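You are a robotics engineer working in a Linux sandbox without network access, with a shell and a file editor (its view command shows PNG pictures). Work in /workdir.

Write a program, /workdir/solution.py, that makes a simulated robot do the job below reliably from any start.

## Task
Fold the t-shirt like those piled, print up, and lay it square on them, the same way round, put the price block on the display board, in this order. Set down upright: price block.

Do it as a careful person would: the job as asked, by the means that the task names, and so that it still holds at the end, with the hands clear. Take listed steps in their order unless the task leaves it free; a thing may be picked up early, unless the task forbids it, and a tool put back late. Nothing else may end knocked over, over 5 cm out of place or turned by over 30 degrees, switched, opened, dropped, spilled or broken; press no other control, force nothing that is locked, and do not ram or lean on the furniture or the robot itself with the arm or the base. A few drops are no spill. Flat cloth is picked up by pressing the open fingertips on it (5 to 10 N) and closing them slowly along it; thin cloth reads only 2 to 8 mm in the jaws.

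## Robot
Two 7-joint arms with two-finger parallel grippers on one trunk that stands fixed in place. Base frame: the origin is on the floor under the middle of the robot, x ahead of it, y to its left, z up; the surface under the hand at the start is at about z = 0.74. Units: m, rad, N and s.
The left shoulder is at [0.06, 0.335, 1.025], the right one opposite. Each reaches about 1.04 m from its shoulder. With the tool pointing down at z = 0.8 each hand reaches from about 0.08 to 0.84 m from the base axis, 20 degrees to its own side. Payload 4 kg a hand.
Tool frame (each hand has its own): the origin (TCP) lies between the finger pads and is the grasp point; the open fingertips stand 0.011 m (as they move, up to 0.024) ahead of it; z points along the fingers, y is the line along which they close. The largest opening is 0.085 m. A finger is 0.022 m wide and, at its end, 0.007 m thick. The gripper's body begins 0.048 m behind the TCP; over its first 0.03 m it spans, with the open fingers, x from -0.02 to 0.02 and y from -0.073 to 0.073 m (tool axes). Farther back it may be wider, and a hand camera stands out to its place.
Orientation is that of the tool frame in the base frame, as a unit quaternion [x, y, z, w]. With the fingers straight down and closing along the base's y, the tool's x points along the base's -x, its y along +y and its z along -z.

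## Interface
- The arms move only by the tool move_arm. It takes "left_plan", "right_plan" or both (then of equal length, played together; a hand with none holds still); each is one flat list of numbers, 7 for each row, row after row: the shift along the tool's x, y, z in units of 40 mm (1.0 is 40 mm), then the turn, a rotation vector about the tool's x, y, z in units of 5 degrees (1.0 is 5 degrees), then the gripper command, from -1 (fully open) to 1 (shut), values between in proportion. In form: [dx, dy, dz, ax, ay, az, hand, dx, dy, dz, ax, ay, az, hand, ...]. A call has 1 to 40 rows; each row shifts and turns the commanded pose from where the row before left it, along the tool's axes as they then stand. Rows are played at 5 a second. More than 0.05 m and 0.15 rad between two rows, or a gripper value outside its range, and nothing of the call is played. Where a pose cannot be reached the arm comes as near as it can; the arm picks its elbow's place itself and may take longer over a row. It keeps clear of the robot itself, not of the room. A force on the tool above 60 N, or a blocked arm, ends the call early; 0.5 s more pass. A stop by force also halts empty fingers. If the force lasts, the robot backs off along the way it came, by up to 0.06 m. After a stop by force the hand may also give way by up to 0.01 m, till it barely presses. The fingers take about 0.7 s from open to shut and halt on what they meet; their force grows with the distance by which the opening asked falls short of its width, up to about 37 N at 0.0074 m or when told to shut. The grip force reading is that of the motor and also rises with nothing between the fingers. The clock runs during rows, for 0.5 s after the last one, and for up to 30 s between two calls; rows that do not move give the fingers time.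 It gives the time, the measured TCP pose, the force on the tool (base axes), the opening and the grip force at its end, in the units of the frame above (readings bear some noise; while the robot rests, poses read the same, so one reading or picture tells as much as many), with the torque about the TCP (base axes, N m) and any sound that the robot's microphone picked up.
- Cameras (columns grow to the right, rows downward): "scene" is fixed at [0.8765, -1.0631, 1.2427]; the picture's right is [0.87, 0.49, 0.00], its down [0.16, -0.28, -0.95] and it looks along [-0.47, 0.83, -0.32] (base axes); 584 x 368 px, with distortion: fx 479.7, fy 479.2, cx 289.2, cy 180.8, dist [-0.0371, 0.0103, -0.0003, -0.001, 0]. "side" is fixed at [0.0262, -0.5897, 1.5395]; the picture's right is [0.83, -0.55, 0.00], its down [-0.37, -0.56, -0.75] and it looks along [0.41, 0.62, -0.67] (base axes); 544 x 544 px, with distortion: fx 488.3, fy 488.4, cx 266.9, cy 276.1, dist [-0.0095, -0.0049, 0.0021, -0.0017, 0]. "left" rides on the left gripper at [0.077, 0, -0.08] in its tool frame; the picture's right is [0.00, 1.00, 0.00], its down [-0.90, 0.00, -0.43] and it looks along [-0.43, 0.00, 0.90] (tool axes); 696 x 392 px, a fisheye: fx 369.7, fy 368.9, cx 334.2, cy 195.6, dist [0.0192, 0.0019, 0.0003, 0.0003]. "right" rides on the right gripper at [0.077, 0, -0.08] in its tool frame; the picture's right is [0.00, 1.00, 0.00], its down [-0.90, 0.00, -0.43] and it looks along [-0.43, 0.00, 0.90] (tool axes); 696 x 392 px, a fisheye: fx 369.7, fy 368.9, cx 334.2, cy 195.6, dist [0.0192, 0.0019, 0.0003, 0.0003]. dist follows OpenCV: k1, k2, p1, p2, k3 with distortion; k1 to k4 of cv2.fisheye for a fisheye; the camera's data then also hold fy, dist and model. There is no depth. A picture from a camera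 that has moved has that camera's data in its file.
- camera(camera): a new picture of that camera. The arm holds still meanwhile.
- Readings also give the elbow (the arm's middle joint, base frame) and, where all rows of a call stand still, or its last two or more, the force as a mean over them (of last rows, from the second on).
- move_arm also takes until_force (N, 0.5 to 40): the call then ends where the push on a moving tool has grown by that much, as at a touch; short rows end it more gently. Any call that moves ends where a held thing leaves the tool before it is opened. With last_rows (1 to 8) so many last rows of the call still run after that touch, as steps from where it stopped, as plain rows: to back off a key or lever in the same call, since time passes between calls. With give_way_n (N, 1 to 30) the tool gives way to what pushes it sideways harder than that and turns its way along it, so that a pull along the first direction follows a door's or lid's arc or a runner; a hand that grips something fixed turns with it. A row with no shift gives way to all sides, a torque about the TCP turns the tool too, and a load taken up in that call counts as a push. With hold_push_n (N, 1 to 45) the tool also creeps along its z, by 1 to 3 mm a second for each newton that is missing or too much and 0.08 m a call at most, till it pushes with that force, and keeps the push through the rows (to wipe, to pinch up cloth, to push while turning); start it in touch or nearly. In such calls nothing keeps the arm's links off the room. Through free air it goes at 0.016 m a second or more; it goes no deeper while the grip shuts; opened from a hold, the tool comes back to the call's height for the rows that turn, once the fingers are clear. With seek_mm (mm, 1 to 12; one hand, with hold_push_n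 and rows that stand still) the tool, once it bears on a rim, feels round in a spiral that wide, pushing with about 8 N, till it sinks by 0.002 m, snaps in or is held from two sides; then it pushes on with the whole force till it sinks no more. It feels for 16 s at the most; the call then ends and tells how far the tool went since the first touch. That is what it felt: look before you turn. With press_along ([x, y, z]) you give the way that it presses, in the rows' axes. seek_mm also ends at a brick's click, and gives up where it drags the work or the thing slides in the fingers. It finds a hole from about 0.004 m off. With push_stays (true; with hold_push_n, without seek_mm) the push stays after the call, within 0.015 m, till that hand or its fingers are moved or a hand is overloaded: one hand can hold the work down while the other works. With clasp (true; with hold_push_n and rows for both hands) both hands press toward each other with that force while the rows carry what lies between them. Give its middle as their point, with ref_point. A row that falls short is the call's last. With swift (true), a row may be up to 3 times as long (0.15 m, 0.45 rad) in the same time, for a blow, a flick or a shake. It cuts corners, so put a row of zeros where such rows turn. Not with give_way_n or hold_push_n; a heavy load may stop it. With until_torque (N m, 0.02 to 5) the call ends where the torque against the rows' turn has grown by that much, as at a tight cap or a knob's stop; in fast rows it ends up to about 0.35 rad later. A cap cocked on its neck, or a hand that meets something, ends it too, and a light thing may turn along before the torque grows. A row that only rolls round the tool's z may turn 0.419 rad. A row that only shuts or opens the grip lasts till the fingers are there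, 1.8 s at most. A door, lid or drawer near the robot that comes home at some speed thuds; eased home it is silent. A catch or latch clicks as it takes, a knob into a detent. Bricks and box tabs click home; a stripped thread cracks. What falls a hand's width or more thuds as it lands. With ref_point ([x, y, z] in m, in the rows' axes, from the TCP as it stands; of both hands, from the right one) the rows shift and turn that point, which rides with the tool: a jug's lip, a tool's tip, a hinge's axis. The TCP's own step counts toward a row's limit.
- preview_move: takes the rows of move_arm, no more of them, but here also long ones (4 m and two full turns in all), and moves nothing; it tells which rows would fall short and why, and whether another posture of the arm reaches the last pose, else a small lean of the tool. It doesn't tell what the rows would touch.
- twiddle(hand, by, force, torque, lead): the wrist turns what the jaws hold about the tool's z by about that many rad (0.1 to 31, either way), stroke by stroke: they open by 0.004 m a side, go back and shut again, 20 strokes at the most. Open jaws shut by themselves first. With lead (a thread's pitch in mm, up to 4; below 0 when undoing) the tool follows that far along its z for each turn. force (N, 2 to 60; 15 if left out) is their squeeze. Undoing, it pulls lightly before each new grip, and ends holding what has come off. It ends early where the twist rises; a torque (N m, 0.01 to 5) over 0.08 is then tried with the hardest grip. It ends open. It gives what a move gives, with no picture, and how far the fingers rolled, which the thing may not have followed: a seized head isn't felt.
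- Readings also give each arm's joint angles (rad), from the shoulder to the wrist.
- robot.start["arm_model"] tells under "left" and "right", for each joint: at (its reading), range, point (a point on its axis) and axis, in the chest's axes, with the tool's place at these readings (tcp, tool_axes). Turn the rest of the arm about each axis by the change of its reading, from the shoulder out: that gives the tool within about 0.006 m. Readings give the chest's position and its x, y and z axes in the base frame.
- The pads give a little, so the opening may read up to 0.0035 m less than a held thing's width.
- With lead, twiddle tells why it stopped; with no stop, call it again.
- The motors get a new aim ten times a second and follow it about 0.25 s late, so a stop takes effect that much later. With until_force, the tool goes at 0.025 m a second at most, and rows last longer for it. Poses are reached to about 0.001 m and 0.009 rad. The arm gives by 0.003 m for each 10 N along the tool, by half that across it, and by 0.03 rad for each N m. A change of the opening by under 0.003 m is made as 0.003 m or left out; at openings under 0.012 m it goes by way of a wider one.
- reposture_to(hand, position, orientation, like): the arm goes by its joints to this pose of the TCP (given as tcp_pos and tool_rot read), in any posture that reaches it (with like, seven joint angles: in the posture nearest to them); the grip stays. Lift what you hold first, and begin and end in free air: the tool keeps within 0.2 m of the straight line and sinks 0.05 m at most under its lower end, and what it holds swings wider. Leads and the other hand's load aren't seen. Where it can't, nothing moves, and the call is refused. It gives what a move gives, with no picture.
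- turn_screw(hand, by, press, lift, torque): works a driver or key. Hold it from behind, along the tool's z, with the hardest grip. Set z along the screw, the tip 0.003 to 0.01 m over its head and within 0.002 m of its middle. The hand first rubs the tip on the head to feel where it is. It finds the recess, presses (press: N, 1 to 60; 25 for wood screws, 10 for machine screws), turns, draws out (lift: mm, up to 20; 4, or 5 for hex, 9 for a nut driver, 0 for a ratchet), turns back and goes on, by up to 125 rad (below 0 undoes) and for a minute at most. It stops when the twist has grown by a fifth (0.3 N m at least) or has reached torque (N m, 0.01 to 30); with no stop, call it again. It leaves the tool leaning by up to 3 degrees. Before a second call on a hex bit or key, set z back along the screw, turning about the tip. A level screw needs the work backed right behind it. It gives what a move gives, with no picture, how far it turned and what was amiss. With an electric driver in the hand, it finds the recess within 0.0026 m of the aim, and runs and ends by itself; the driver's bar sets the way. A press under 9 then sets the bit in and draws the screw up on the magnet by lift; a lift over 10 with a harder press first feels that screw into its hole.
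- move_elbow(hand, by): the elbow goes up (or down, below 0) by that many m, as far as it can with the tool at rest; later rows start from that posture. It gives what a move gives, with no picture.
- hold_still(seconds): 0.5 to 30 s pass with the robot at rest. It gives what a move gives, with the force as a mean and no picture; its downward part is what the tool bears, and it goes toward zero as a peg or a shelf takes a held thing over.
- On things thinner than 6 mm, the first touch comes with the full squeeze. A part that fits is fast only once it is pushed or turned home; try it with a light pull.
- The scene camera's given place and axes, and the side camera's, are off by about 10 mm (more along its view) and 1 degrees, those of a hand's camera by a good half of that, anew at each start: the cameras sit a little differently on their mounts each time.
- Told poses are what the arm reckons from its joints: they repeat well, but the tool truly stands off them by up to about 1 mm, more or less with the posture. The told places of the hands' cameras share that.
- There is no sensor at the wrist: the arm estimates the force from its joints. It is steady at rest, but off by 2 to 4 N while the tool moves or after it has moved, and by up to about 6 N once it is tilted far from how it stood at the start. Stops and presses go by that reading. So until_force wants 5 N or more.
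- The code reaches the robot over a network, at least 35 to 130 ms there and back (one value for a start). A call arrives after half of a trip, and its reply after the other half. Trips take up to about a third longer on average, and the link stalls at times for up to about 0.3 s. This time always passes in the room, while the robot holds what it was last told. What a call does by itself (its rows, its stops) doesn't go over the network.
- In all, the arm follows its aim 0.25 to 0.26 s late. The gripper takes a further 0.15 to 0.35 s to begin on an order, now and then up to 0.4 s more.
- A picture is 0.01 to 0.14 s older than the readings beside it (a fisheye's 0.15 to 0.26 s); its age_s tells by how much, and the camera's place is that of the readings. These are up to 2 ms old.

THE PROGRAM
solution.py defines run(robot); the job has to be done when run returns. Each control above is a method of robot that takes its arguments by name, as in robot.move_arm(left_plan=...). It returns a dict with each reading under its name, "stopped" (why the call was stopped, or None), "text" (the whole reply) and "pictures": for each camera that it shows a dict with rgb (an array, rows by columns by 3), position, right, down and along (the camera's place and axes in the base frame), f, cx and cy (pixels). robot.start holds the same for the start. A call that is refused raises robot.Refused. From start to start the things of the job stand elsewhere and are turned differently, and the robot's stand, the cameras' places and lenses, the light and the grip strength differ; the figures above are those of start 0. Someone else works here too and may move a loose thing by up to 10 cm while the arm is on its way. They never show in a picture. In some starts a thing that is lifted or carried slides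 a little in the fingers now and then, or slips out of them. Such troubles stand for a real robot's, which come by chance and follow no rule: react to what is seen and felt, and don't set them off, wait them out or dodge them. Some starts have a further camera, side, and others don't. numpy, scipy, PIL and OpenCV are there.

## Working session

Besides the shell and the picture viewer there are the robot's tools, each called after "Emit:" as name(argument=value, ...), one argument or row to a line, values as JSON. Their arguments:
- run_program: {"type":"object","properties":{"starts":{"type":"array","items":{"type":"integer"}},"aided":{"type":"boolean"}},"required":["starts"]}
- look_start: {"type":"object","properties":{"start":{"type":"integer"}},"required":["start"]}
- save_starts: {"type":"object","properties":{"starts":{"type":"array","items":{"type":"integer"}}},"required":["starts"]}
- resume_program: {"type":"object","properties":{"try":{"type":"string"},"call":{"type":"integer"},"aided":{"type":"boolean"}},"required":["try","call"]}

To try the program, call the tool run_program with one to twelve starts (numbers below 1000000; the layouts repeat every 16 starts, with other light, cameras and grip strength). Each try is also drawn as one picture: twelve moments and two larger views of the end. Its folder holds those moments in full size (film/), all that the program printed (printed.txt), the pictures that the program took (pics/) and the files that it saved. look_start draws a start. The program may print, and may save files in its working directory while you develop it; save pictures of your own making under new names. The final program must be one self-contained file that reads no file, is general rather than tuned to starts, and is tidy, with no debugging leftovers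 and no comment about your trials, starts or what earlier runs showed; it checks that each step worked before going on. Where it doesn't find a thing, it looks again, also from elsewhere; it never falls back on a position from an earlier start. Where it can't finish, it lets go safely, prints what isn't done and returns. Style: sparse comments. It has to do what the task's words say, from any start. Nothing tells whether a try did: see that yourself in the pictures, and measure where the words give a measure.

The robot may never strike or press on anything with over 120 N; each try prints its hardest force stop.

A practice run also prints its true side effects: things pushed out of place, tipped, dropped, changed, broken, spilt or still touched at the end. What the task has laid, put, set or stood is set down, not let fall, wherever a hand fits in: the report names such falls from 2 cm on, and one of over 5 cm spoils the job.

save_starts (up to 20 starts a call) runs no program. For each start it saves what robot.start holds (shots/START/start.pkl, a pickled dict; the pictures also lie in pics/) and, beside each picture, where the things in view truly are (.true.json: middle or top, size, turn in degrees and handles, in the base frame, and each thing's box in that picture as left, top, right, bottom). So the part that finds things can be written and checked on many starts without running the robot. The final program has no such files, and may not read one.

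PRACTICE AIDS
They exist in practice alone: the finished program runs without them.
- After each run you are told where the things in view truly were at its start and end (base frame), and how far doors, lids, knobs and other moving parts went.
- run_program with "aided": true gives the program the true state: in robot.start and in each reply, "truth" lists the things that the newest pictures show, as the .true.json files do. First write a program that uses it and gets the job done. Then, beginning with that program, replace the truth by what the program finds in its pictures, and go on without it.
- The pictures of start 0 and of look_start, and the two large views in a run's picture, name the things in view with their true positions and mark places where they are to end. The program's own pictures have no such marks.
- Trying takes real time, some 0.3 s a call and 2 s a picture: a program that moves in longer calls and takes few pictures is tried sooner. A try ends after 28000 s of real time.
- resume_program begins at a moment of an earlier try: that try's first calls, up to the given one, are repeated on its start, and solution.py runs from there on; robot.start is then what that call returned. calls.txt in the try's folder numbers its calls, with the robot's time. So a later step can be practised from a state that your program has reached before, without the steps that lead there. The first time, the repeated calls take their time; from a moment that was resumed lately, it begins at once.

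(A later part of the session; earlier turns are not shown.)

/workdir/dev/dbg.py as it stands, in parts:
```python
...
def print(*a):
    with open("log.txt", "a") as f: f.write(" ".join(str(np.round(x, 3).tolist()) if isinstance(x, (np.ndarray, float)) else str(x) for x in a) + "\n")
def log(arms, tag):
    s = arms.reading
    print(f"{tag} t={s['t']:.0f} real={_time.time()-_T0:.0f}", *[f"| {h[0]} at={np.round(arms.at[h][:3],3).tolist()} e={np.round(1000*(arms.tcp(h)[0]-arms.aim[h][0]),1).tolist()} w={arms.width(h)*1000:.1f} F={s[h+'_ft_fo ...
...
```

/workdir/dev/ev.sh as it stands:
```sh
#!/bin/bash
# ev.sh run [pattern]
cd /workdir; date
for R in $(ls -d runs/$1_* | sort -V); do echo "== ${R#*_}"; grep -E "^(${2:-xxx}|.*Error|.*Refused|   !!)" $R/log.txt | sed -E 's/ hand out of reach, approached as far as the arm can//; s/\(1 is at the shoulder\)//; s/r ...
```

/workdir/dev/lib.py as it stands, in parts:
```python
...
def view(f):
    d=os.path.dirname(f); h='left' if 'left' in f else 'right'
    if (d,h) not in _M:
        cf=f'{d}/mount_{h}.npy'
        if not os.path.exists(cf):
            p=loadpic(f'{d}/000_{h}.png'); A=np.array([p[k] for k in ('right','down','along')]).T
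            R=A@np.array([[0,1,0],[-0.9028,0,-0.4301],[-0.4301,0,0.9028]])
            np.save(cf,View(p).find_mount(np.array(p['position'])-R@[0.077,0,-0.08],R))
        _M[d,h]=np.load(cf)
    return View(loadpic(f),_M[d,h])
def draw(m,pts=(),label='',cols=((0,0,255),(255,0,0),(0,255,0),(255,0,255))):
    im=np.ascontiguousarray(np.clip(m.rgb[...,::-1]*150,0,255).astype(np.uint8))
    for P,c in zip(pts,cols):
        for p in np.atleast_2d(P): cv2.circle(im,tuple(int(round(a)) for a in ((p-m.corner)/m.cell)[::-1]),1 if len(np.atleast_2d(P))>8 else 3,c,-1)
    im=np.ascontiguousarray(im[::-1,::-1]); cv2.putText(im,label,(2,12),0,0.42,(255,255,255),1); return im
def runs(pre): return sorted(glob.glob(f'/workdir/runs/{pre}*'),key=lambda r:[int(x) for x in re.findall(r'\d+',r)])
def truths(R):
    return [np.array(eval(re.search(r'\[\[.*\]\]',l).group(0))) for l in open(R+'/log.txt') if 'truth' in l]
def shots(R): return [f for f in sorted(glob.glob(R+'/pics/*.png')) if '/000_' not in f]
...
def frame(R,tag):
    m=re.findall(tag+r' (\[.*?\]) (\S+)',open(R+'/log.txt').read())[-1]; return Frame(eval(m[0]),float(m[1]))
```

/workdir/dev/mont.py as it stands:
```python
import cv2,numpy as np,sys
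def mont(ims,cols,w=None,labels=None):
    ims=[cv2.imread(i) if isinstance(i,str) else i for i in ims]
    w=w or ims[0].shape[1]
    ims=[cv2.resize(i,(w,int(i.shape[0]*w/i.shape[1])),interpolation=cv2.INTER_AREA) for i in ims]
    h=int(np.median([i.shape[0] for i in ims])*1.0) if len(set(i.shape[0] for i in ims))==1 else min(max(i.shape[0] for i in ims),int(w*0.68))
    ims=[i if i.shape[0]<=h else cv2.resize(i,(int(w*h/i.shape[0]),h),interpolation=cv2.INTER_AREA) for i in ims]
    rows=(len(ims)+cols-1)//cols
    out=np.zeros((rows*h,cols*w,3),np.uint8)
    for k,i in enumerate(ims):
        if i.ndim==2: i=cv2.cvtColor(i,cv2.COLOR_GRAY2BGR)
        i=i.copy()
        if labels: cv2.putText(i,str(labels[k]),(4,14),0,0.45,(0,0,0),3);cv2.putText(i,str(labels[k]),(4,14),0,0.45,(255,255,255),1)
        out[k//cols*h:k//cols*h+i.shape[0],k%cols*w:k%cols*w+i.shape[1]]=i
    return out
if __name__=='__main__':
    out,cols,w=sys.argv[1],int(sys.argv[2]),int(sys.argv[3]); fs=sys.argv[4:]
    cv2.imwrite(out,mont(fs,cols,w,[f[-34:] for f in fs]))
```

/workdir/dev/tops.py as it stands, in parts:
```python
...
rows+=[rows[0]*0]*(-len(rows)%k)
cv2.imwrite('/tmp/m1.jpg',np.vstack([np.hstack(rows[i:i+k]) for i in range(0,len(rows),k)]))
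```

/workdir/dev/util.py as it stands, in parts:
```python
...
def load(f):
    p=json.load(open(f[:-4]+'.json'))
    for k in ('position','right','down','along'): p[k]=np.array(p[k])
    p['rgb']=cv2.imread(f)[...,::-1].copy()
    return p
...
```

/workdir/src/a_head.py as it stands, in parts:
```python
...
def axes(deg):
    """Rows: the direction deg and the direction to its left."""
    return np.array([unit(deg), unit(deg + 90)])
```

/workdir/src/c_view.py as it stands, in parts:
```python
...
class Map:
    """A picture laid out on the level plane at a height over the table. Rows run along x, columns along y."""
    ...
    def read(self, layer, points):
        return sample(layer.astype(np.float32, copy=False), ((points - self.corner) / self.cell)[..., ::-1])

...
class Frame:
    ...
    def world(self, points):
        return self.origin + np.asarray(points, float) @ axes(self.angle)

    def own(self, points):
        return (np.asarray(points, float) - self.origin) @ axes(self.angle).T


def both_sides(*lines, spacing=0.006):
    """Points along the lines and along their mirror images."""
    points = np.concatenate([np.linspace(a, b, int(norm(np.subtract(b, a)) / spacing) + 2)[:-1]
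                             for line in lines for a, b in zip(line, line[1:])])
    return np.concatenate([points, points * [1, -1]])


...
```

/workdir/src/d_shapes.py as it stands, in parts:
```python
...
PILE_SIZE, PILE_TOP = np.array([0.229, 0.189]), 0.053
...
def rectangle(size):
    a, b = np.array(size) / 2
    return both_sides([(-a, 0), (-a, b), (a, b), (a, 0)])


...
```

```bash
cd /workdir && sed -i 's/| sed -E/| grep -v "changed by as much" | sed -E/' dev/ev.sh; dev/ev.sh 012 ".*\.Trouble" 130 | tr '\n' ' ' | sed 's/== /\n/g' | cut -c1-330; cat > dev/stages.py <<'E'
exec(open('/workdir/dev/lib.py').read())
def upright(f,F,c,W,H,level,cell,pts=()):
    m=Map(view(f),F.world([c,0]),max(W,H)/2+0.05,level,cell); im=draw(m,pts); n=im.shape[0]
    im=cv2.warpAffine(im,cv2.getRotationMatrix2D((n/2,n/2),-F.angle,1),(n,n)); w,h=int(W/cell/2),int(H/cell/2)
    return im[n//2-h:n//2+h,n//2-w:n//2+w]
if __name__=='__main__':
  cell=float(sys.argv[2]) if len(sys.argv)>2 else 0.0022
  ims=[]
  for R in runs(sys.argv[1]):
    S=[f for f in shots(R) if 'scene' not in f and json.load(open(f[:-4]+'.json'))['position'][2]>1.12]
    Rt=[f for f in S if 'right' in f]; Lt=[f for f in S if 'left' in f]
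    try: b=frame(R,'flat')
    except Exception: b=frame(R,'bench')
    guide=[b.world(both_sides([(0,0),(0,0.095),(0.42,0.095),(0.42,0)],spacing=0.035))]
    row=[upright(f,b,0.19,W,0.5,0.008,cell,guide if k else ()) for k,(f,W) in enumerate(zip(Rt,(0.54,0.54,0.4,0.27,0.27)))]
    if len(Lt)>2:
        p=frame(R,'pile'); row.append(cv2.resize(upright(Lt[2],p,0,0.26,0.3,0.066,cell*0.6,[p.world(rectangle(PILE_SIZE))[::3]]),(int(0.26/cell/0.6),row[0].shape[0])))
    im=np.hstack(row); im=np.ascontiguousarray(np.pad(im,((0,0),(0,int(2.46/cell)-im.shape[1]),(0,0))))
    tag=' '.join(str(v) for v in eval(open(R+'/log.txt').readline()).values()) if open(R+'/log.txt').read(1)=='{' else ''
    cv2.putText(im,R.split('start')[1]+': '+tag,(2,12),0,0.45,(255,255,255),1); ims.append(im)
  ims+=[ims[0]*0]*(len(ims)%2)
  cv2.imwrite('/tmp/m1.jpg',np.vstack([np.hstack(ims[i:i+2]) for i in range(0,len(ims),2)]))
E
python3 dev/stages.py 012; for s in 0 14 7 8 9 11 16 5; do echo -n "$s: "; grep "^neck" runs/012_start$s/log.txt | sed -E 's/neck (\S+) \[([^]]*)\].*/\1 \2/' | awk '{printf "%s %d,%d | ",substr($1,1,3),$2*1000,$3*1000}'; echo; done
```

```text
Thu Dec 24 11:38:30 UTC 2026 
start0    !! 28 ['left: row 3: the arm would meet the other arm; short by 0.022 m and 0.017 rad)'] [0.745, 1.223, -0.387, 0.817, 0.178, 0    !! 31 ['left: row 1: the arm would meet the other arm; short by 0.01 m and 0.0 rad)'] [0.534, 1.169, -0.787, 0.99, 0.749, 0.529    !! 32 ['left: row 1'] [0.579, 1.129, -0.639, 0.993, 0.517,
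start1 
start4 
start5 
start6    !! 39 ['left: row 6: the arm would meet the other arm; short by 0.042 m and 0.087 rad)'] [0.794, 1.347, 1.297, 0.827, -1.34, 0.    !! 42 ['left: row 1: the arm would meet the other arm; short by 0.038 m and 0.087 rad)'] [0.606, 1.164, 0.485, 0.803, -0.246, 0    !! 43 ['left: row 1: the arm would meet the other arm; sho
start7    !! 7 ['left: row 8: the arm would meet the other arm; short by 0.011 m and 0.0 rad)'] [1.295, 1.047, -0.195, 0.881, 0.571, 1.15    !! 36 ['left: row 2: the arm would meet the other arm; short by 0.021 m and 0.052 rad)'] [1.143, 1.044, 0.326, 1.162, -0.457, 0    !! 47 ['left: row 1'] [0.387, 1.361, -1.339, 0.572, 1.681,
start8    !! 34 ['left: row 1: the arm would meet the other arm; short by 0.023 m and 0.035 rad)'] [0.257, 1.504, -1.538, 1.211, 1.628, 0 
start9    !! 46 ['left: row 6: the arm would meet the other arm; short by 0.063 m and 0.122 rad)', 'right hand out of reach, approached a    !! 49 ['right: row 1: the arm would meet the other arm; short by 0.01 m and 0.017 rad)'] [0.728, 1.065, 0.545, 0.88, -0.337, 0.    !! 51 ['left: row 2: the arm would meet the other arm; sho
start11    !! 26 ['left: row 9: the arm would meet the other arm; short by 0.02 m and 0.035 rad)'] [0.873, 1.141, 0.112, 0.719, -0.501, 0.    !! 33 ['left: row 1: the arm would meet the other arm; short by 0.034 m and 0.017 rad)'] [0.464, 1.274, -0.995, 0.941, 0.955, 0 
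start13 
start14 
start16 
0: bef -5,-8 | pin 1,-13 | 2 0,-12 | 4 -1,-11 | 6 -1,-11 | fre -1,-11 | bef -1,-11 | pin 1,-6 | 2 0,-8 | 4 -3,-12 | 6 -2,-14 | fre -2,-43 | 
14: bef -4,-5 | pin -2,-6 | 2 -2,-6 | 4 -2,-6 | 6 -2,-6 | fre -3,-5 | bef -3,-5 | pin 1,-4 | 2 1,-4 | 4 1,-4 | 6 2,-5 | fre 3,-5 | 
7: bef 1,-5 | pin 4,-8 | 2 3,-7 | 4 3,-5 | 6 1,0 | fre -1,1 | bef -1,1 | pin -1,13 | 2 -1,13 | 4 -1,13 | 6 -1,13 | fre -1,13 | 
8: bef -13,1 | pin -8,-2 | 2 -8,-2 | 4 -8,-1 | 6 -7,0 | fre -7,0 | bef -7,0 | pin -5,3 | 2 -6,2 | 4 -6,3 | 6 -5,2 | fre -5,2 | 
9: pin -2,-14 | top 2,-17 | dow 2,-18 | pin 7,-21 | top 4,-20 | dow 4,-20 | 
11: bef -10,-16 | pin -7,-23 | 2 -8,-22 | 4 -8,-22 | 6 -7,-20 | fre -7,-19 | bef -7,-19 | pin -5,-16 | 2 -5,-16 | 4 -5,-16 | 6 -5,-16 | fre -7,-17 | 
16: pin -3,-9 | rig 4,-12 | lef 7,-7 | pin 21,-2 | rig 10,1 | lef 9,0 | 
5: pin -10,-2 | top -7,-4 | dow -6,-6 | pin -2,-11 | top -4,-8 | dow -4,-8 | pin -4,-8 | top -2,-7 | dow 1,-3 | pin 5,6 | top 3,4 | dow 1,3 | 
```

View /tmp/m1.jpg

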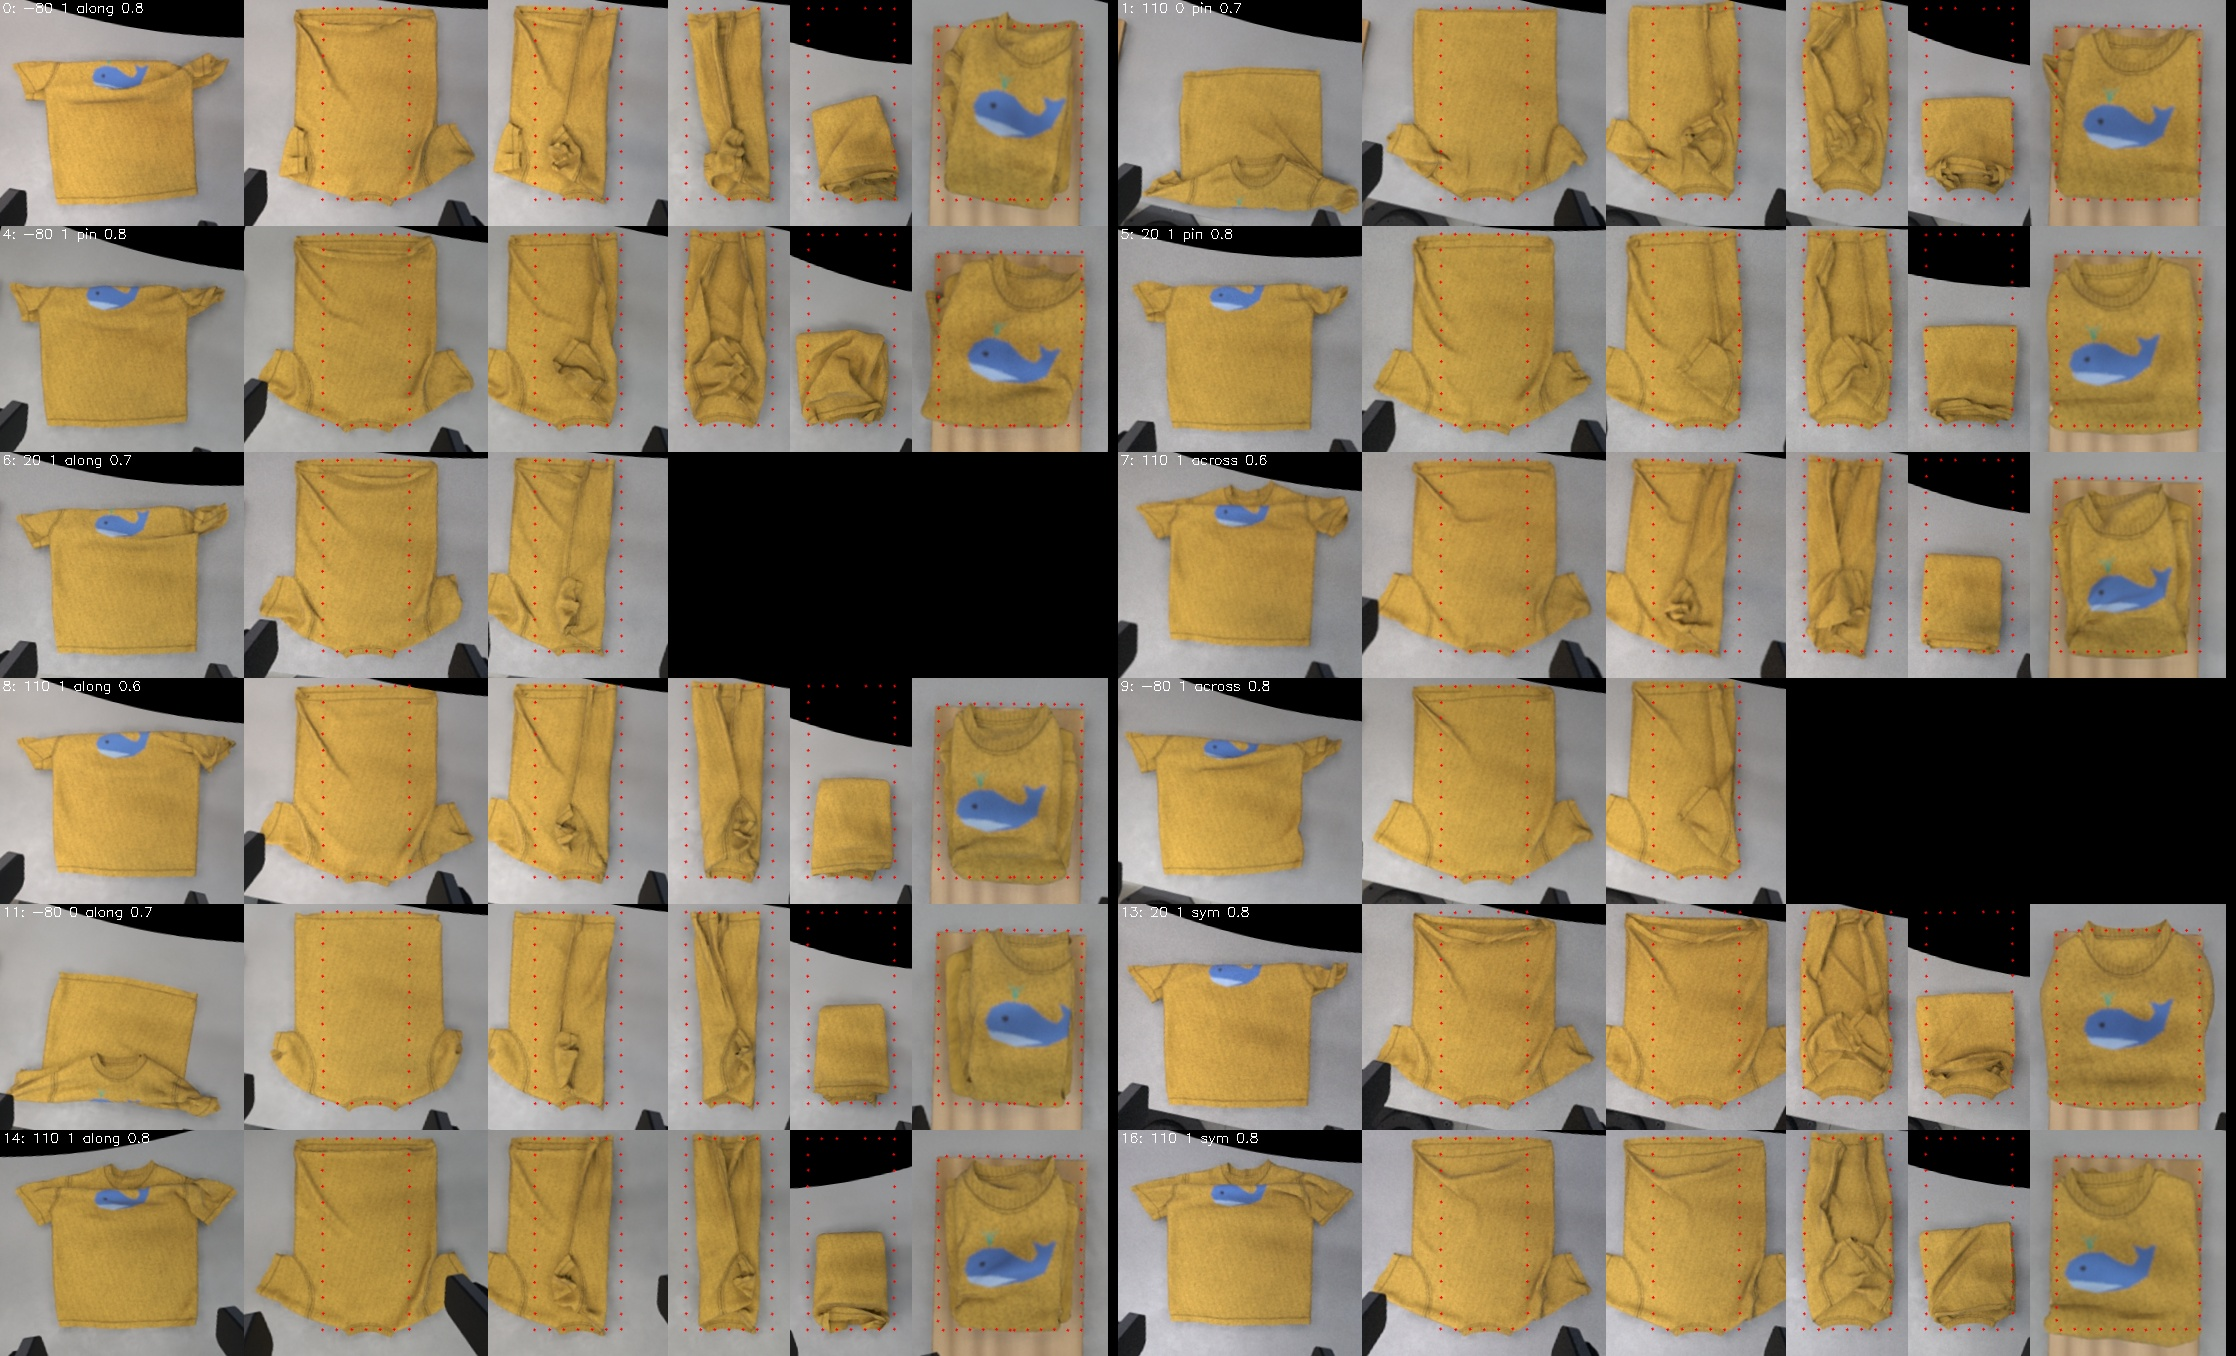

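```bash
cd /workdir && cat > /tmp/a.py <<'E'
import sys; sys.argv=['x']; __name__='x'
exec(open('/workdir/dev/stages.py').read())
row=[]
for s in (1,5,4):
    R=f'/workdir/runs/012_start{s}'
    S=[f for f in shots(R) if 'right' in f and json.load(open(f[:-4]+'.json'))['position'][2]>1.12]
    b=frame(R,'flat')
    row+=[upright(f,b,0.21,W,0.48,0.008,0.001) for f,W in zip(S[2:4],(0.38,0.26))]
cv2.imwrite('/tmp/m1.jpg',np.hstack(row))
E
python3 /tmp/a.py; for s in 5 7; do grep "^block" runs/012_start$s/log.txt | sed -E "s/'name': 'price block', //; s/'size.*'yaw'//" | cut -c1-110; done;  grep -h "^block \[" runs/012_start{0,14,4}/log.txt | sed -E "s/'name': 'price block', //; s/'size.*'yaw'//" | cut -c1-84; grep -E "^(carry|pinch)" runs/012_start5/log.txt | sed -n 3,7p | sed -E 's/e=\[[^]]*\]//g; s/el=\S+//g' | cut -c1-200
```

```text
block [0.471, 0.505] -10.0 2.452 3.719 {'centre': [0.472, 0.503, 0.758], : -101.0, 'tilt': 0, 'foot_top_z': [0
block [0.472, 0.503] -10.703 1.06 3.04 {'centre': [0.472, 0.503, 0.758], : -101.0, 'tilt': 0, 'foot_top_z': [0
block t=195 real=1396 | l at=[0.472, 0.503, 0.012] e=[-0.7, -0.4, 1.5] w=44.1 F=[1.6, 0.9, 0.1] el=1.35 o=[8, 
block t=199 real=1399 | l at=[0.422, 0.291, 0.037] e=[-0.7, -0.3, 1.8] w=44.1 F=[0.2, -0.7, 1.2] el=1.40 o=[8,
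block t=201 real=1404 | l at=[0.422, 0.291, 0.02] e=[-1.1, -0.7, 1.8] w=44.1 F=[-0.1, 0.1, 2.0] el=1.39 o=[8, 
block [0.415, 0.461] -7.13 3.533 4.847 {'centre': [0.415, 0.46, 0.758], : -103.0, 'tilt': 0, 'foot_top_z': [0.
block [0.357, 0.46] 5.17 1.607 2.704 {'centre': [0.358, 0.454, 0.758], : -83.0, 'tilt': 0, 'foot_top_z': [0.74
block [0.403, 0.465] 3.857 1.883 3.095 {'centre': [0.403, 0.467, 0.758], : -84.0, 't
block [0.404, 0.467] 5.539 0.774 2.789 {'centre': [0.403, 0.467, 0.758], : -84.0, 't
block [0.377, 0.203] 16.937 2.523 4.286 {'centre': [0.377, 0.206, 0.77], : -74.0, 't
block [0.413, 0.909] 7.984 1.899 3.013 {'centre': [0.414, 0.911, 0.758], : -81.0, 't
block [0.413, 0.911] 8.793 0.944 2.947 {'centre': [0.414, 0.911, 0.758], : -81.0, 't
block [0.377, 0.712] -15.973 2.762 4.512 {'centre': [0.379, 0.712, 0.77], : -106.0, 
block [0.414, 0.311] -1.038 1.906 3.113 {'centre': [0.411, 0.31, 0.758], : -92.0, 't
block [0.412, 0.31] -2.279 0.751 2.751 {'centre': [0.411, 0.31, 0.758], : -92.0, 'ti
block [0.375, 0.085] 0.0 2.469 4.183 {'centre': [0.375, 0.085, 0.77], : -89.0, 'tilt
carry t=22 real=146 | l at=[0.338, 0.081, 0.41]  w=2.3 F=[1.3, 0.5, 0.7]  o=[11, -14, -79] | r at=[0.382, -0.367, 0.41]  w=2.3 F=[0.0, -1.0, -0.1]  o=[8, 16, 26]
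carry t=26 real=195 | l at=[0.706, 0.117, 0.012]  w=2.3 F=[0.6, -0.2, 0.4]  o=[1, -15, -79] | r at=[0.75, -0.331, 0.012]  w=2.3 F=[-0.4, -0.6, -1.5]  o=[-1, 15, 26]
pinch t=39 real=244 | l at=[0.429, 0.001, 0.0]  w=2.7 F=[0.8, 0.1, 4.4]  o=[-3, -15, -100] | r at=[0.452, -0.275, 0.0]  w=2.7 F=[-0.1, 0.2, 4.7]  o=[-5, 14, 110]
carry t=44 real=302 | l at=[0.316, -0.006, 0.47]  w=2.7 F=[2.1, -1.0, 0.4]  o=[11, -14, -69] | r at=[0.344, -0.286, 0.47]  w=2.7 F=[-1.0, -0.4, -1.8]  o=[8, 16, 81]
carry t=49 real=374 | l at=[0.799, 0.041, 0.006]  w=2.7 F=[1.3, 1.1, 1.6]  o=[11, -17, -69] | r at=[0.827, -0.238, 0.006]  w=2.7 F=[-0.1, 0.4, -0.9]  o=[11, 14, 81]
```

View /tmp/m1.jpg

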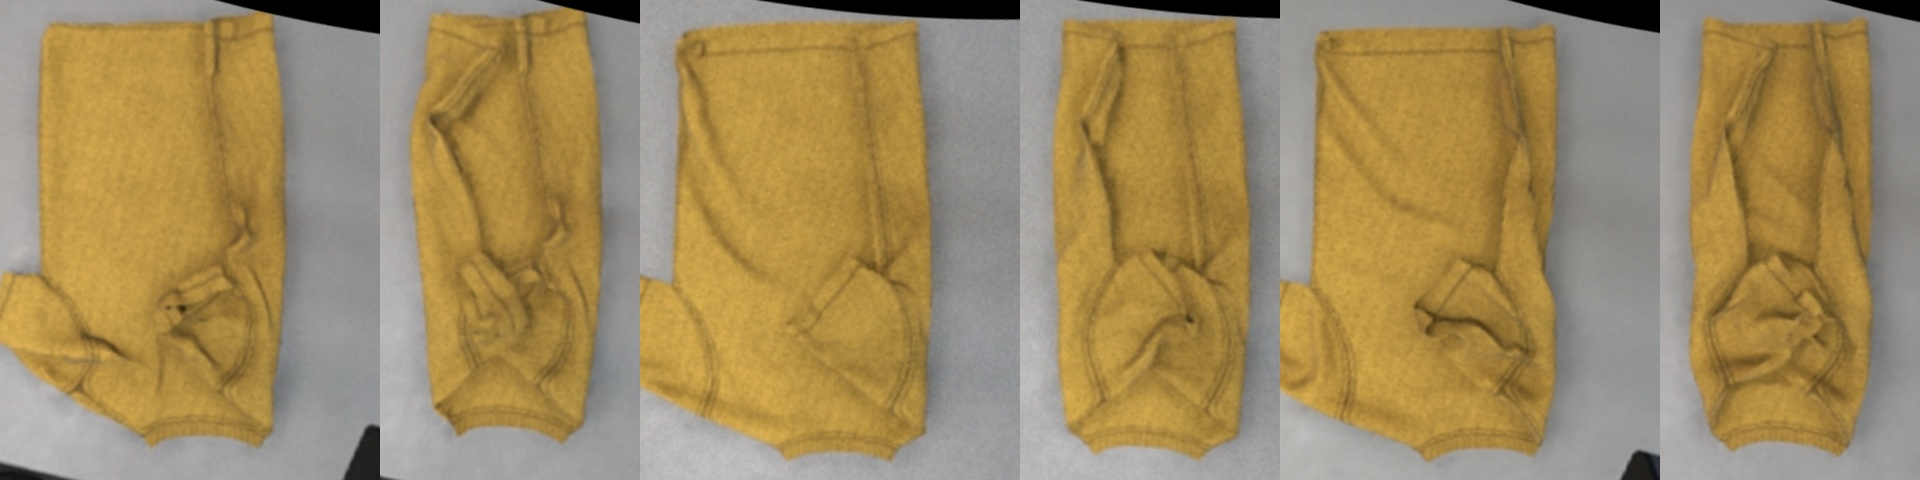

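```bash
cd /workdir && for r in 012_start1 012_start5 012_start4 012_start16 012_start13 011_start5 011_start9 011_start16 011_start1; do python3 - $r <<'E'
import sys,re
exec(open('/workdir/dev/lib.py').read())
R='/workdir/runs/'+sys.argv[1]; b=frame(R,'flat'); t=open(R+'/log.txt').read(); t=t[t.index('flat ['):t.index('strip [')]
out=[]
for l in t.split('\n'):
    if l.startswith('pinch'):
        for h,at,w,o in re.findall(r'\| (\w) at=(\[.*?\]).*?w=(\S+).*?o=(\[.*?\])',l):
            at,o=eval(at),eval(o)
            if at[2]==0 and b.own(at[:2])[0]>0.3: out.append(f"{h} {np.round(b.own(at[:2]),3)} w{w} lean {np.round(np.array(o[:2])@axes(b.angle).T)} spin {o[2]-b.angle:.0f}")
print(sys.argv[1],' | '.join(out))
E
done; tail -12 runs/012_start7/log.txt | cut -c1-140; python3 - <<'E'
exec(open('/workdir/dev/lib.py').read())
cv2.imwrite('/tmp/m1.jpg',np.hstack([cv2.resize(cv2.imread(f),(487,274)) for f in [shots('/workdir/runs/012_start7')[-1]]+[x for x in shots('/workdir/runs/012_start5') if 'left' in x][-3::2]+[[x for x in shots('/workdir/runs/012_start0') if 'scene' in x][-1]]]))
E
```

```text
012_start1 r [ 0.398 -0.148] w3.5 lean [30.  0.] spin -0 | l [0.4   0.132] w2.5 lean [ 47. -10.] spin -12
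012_start5 r [ 0.389 -0.138] w4.2 lean [15. -0.] spin -0 | l [0.39  0.136] w4.6 lean [21.  0.] spin -0
012_start4 r [ 0.393 -0.135] w5.2 lean [15. -2.] spin -6 | l [0.395 0.138] w2.9 lean [38. -8.] spin -12
012_start16 l [0.392 0.147] w3.2 lean [24. -2.] spin -6 | r [ 0.389 -0.137] w4.0 lean [12. -0.] spin -0
012_start13 l [0.395 0.144] w2.8 lean [33. -3.] spin -6 | r [ 0.376 -0.143] w3.6 lean [15. -0.] spin -0
011_start5 r [ 0.396 -0.141] w4.2 lean [12.  0.] spin 0 | l [0.4   0.146] w3.0 lean [21. -0.] spin 0
011_start9 r [ 0.394 -0.144] w3.2 lean [27.  0.] spin -0 | l [0.397 0.134] w2.2 lean [41. -9.] spin -12
011_start16 r [ 0.39  -0.142] w4.0 lean [12.  0.] spin 0 | l [0.397 0.143] w2.4 lean [24. -3.] spin -6
011_start1 r [ 0.394 -0.144] w2.7 lean [27. -0.] spin 0 | l [0.395 0.139] w1.5 lean [ 47. -10.] spin -12
    ~~~~~^^^^^^^
  File "solution.py", line 808, in run
    job.place_block(view)
    ~~~~~~~~~~~~~~~^^^^^^
  File "solution.py", line 768, in place_block
    seen, block = block, self.see_block(self.view("left"), block.origin)
                         ~~~~~~~~~~~~~~^^^^^^^^^^^^^^^^^^^^^^^^^^^^^^^^^
  File "solution.py", line 749, in see_block
    patch = chart.patches(chart.red, 0.0005)[0]
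            ~~~~~~~~~~~~~~~~~~~~~~~~~~~~~~~~^^^
IndexError: list index out of range
```

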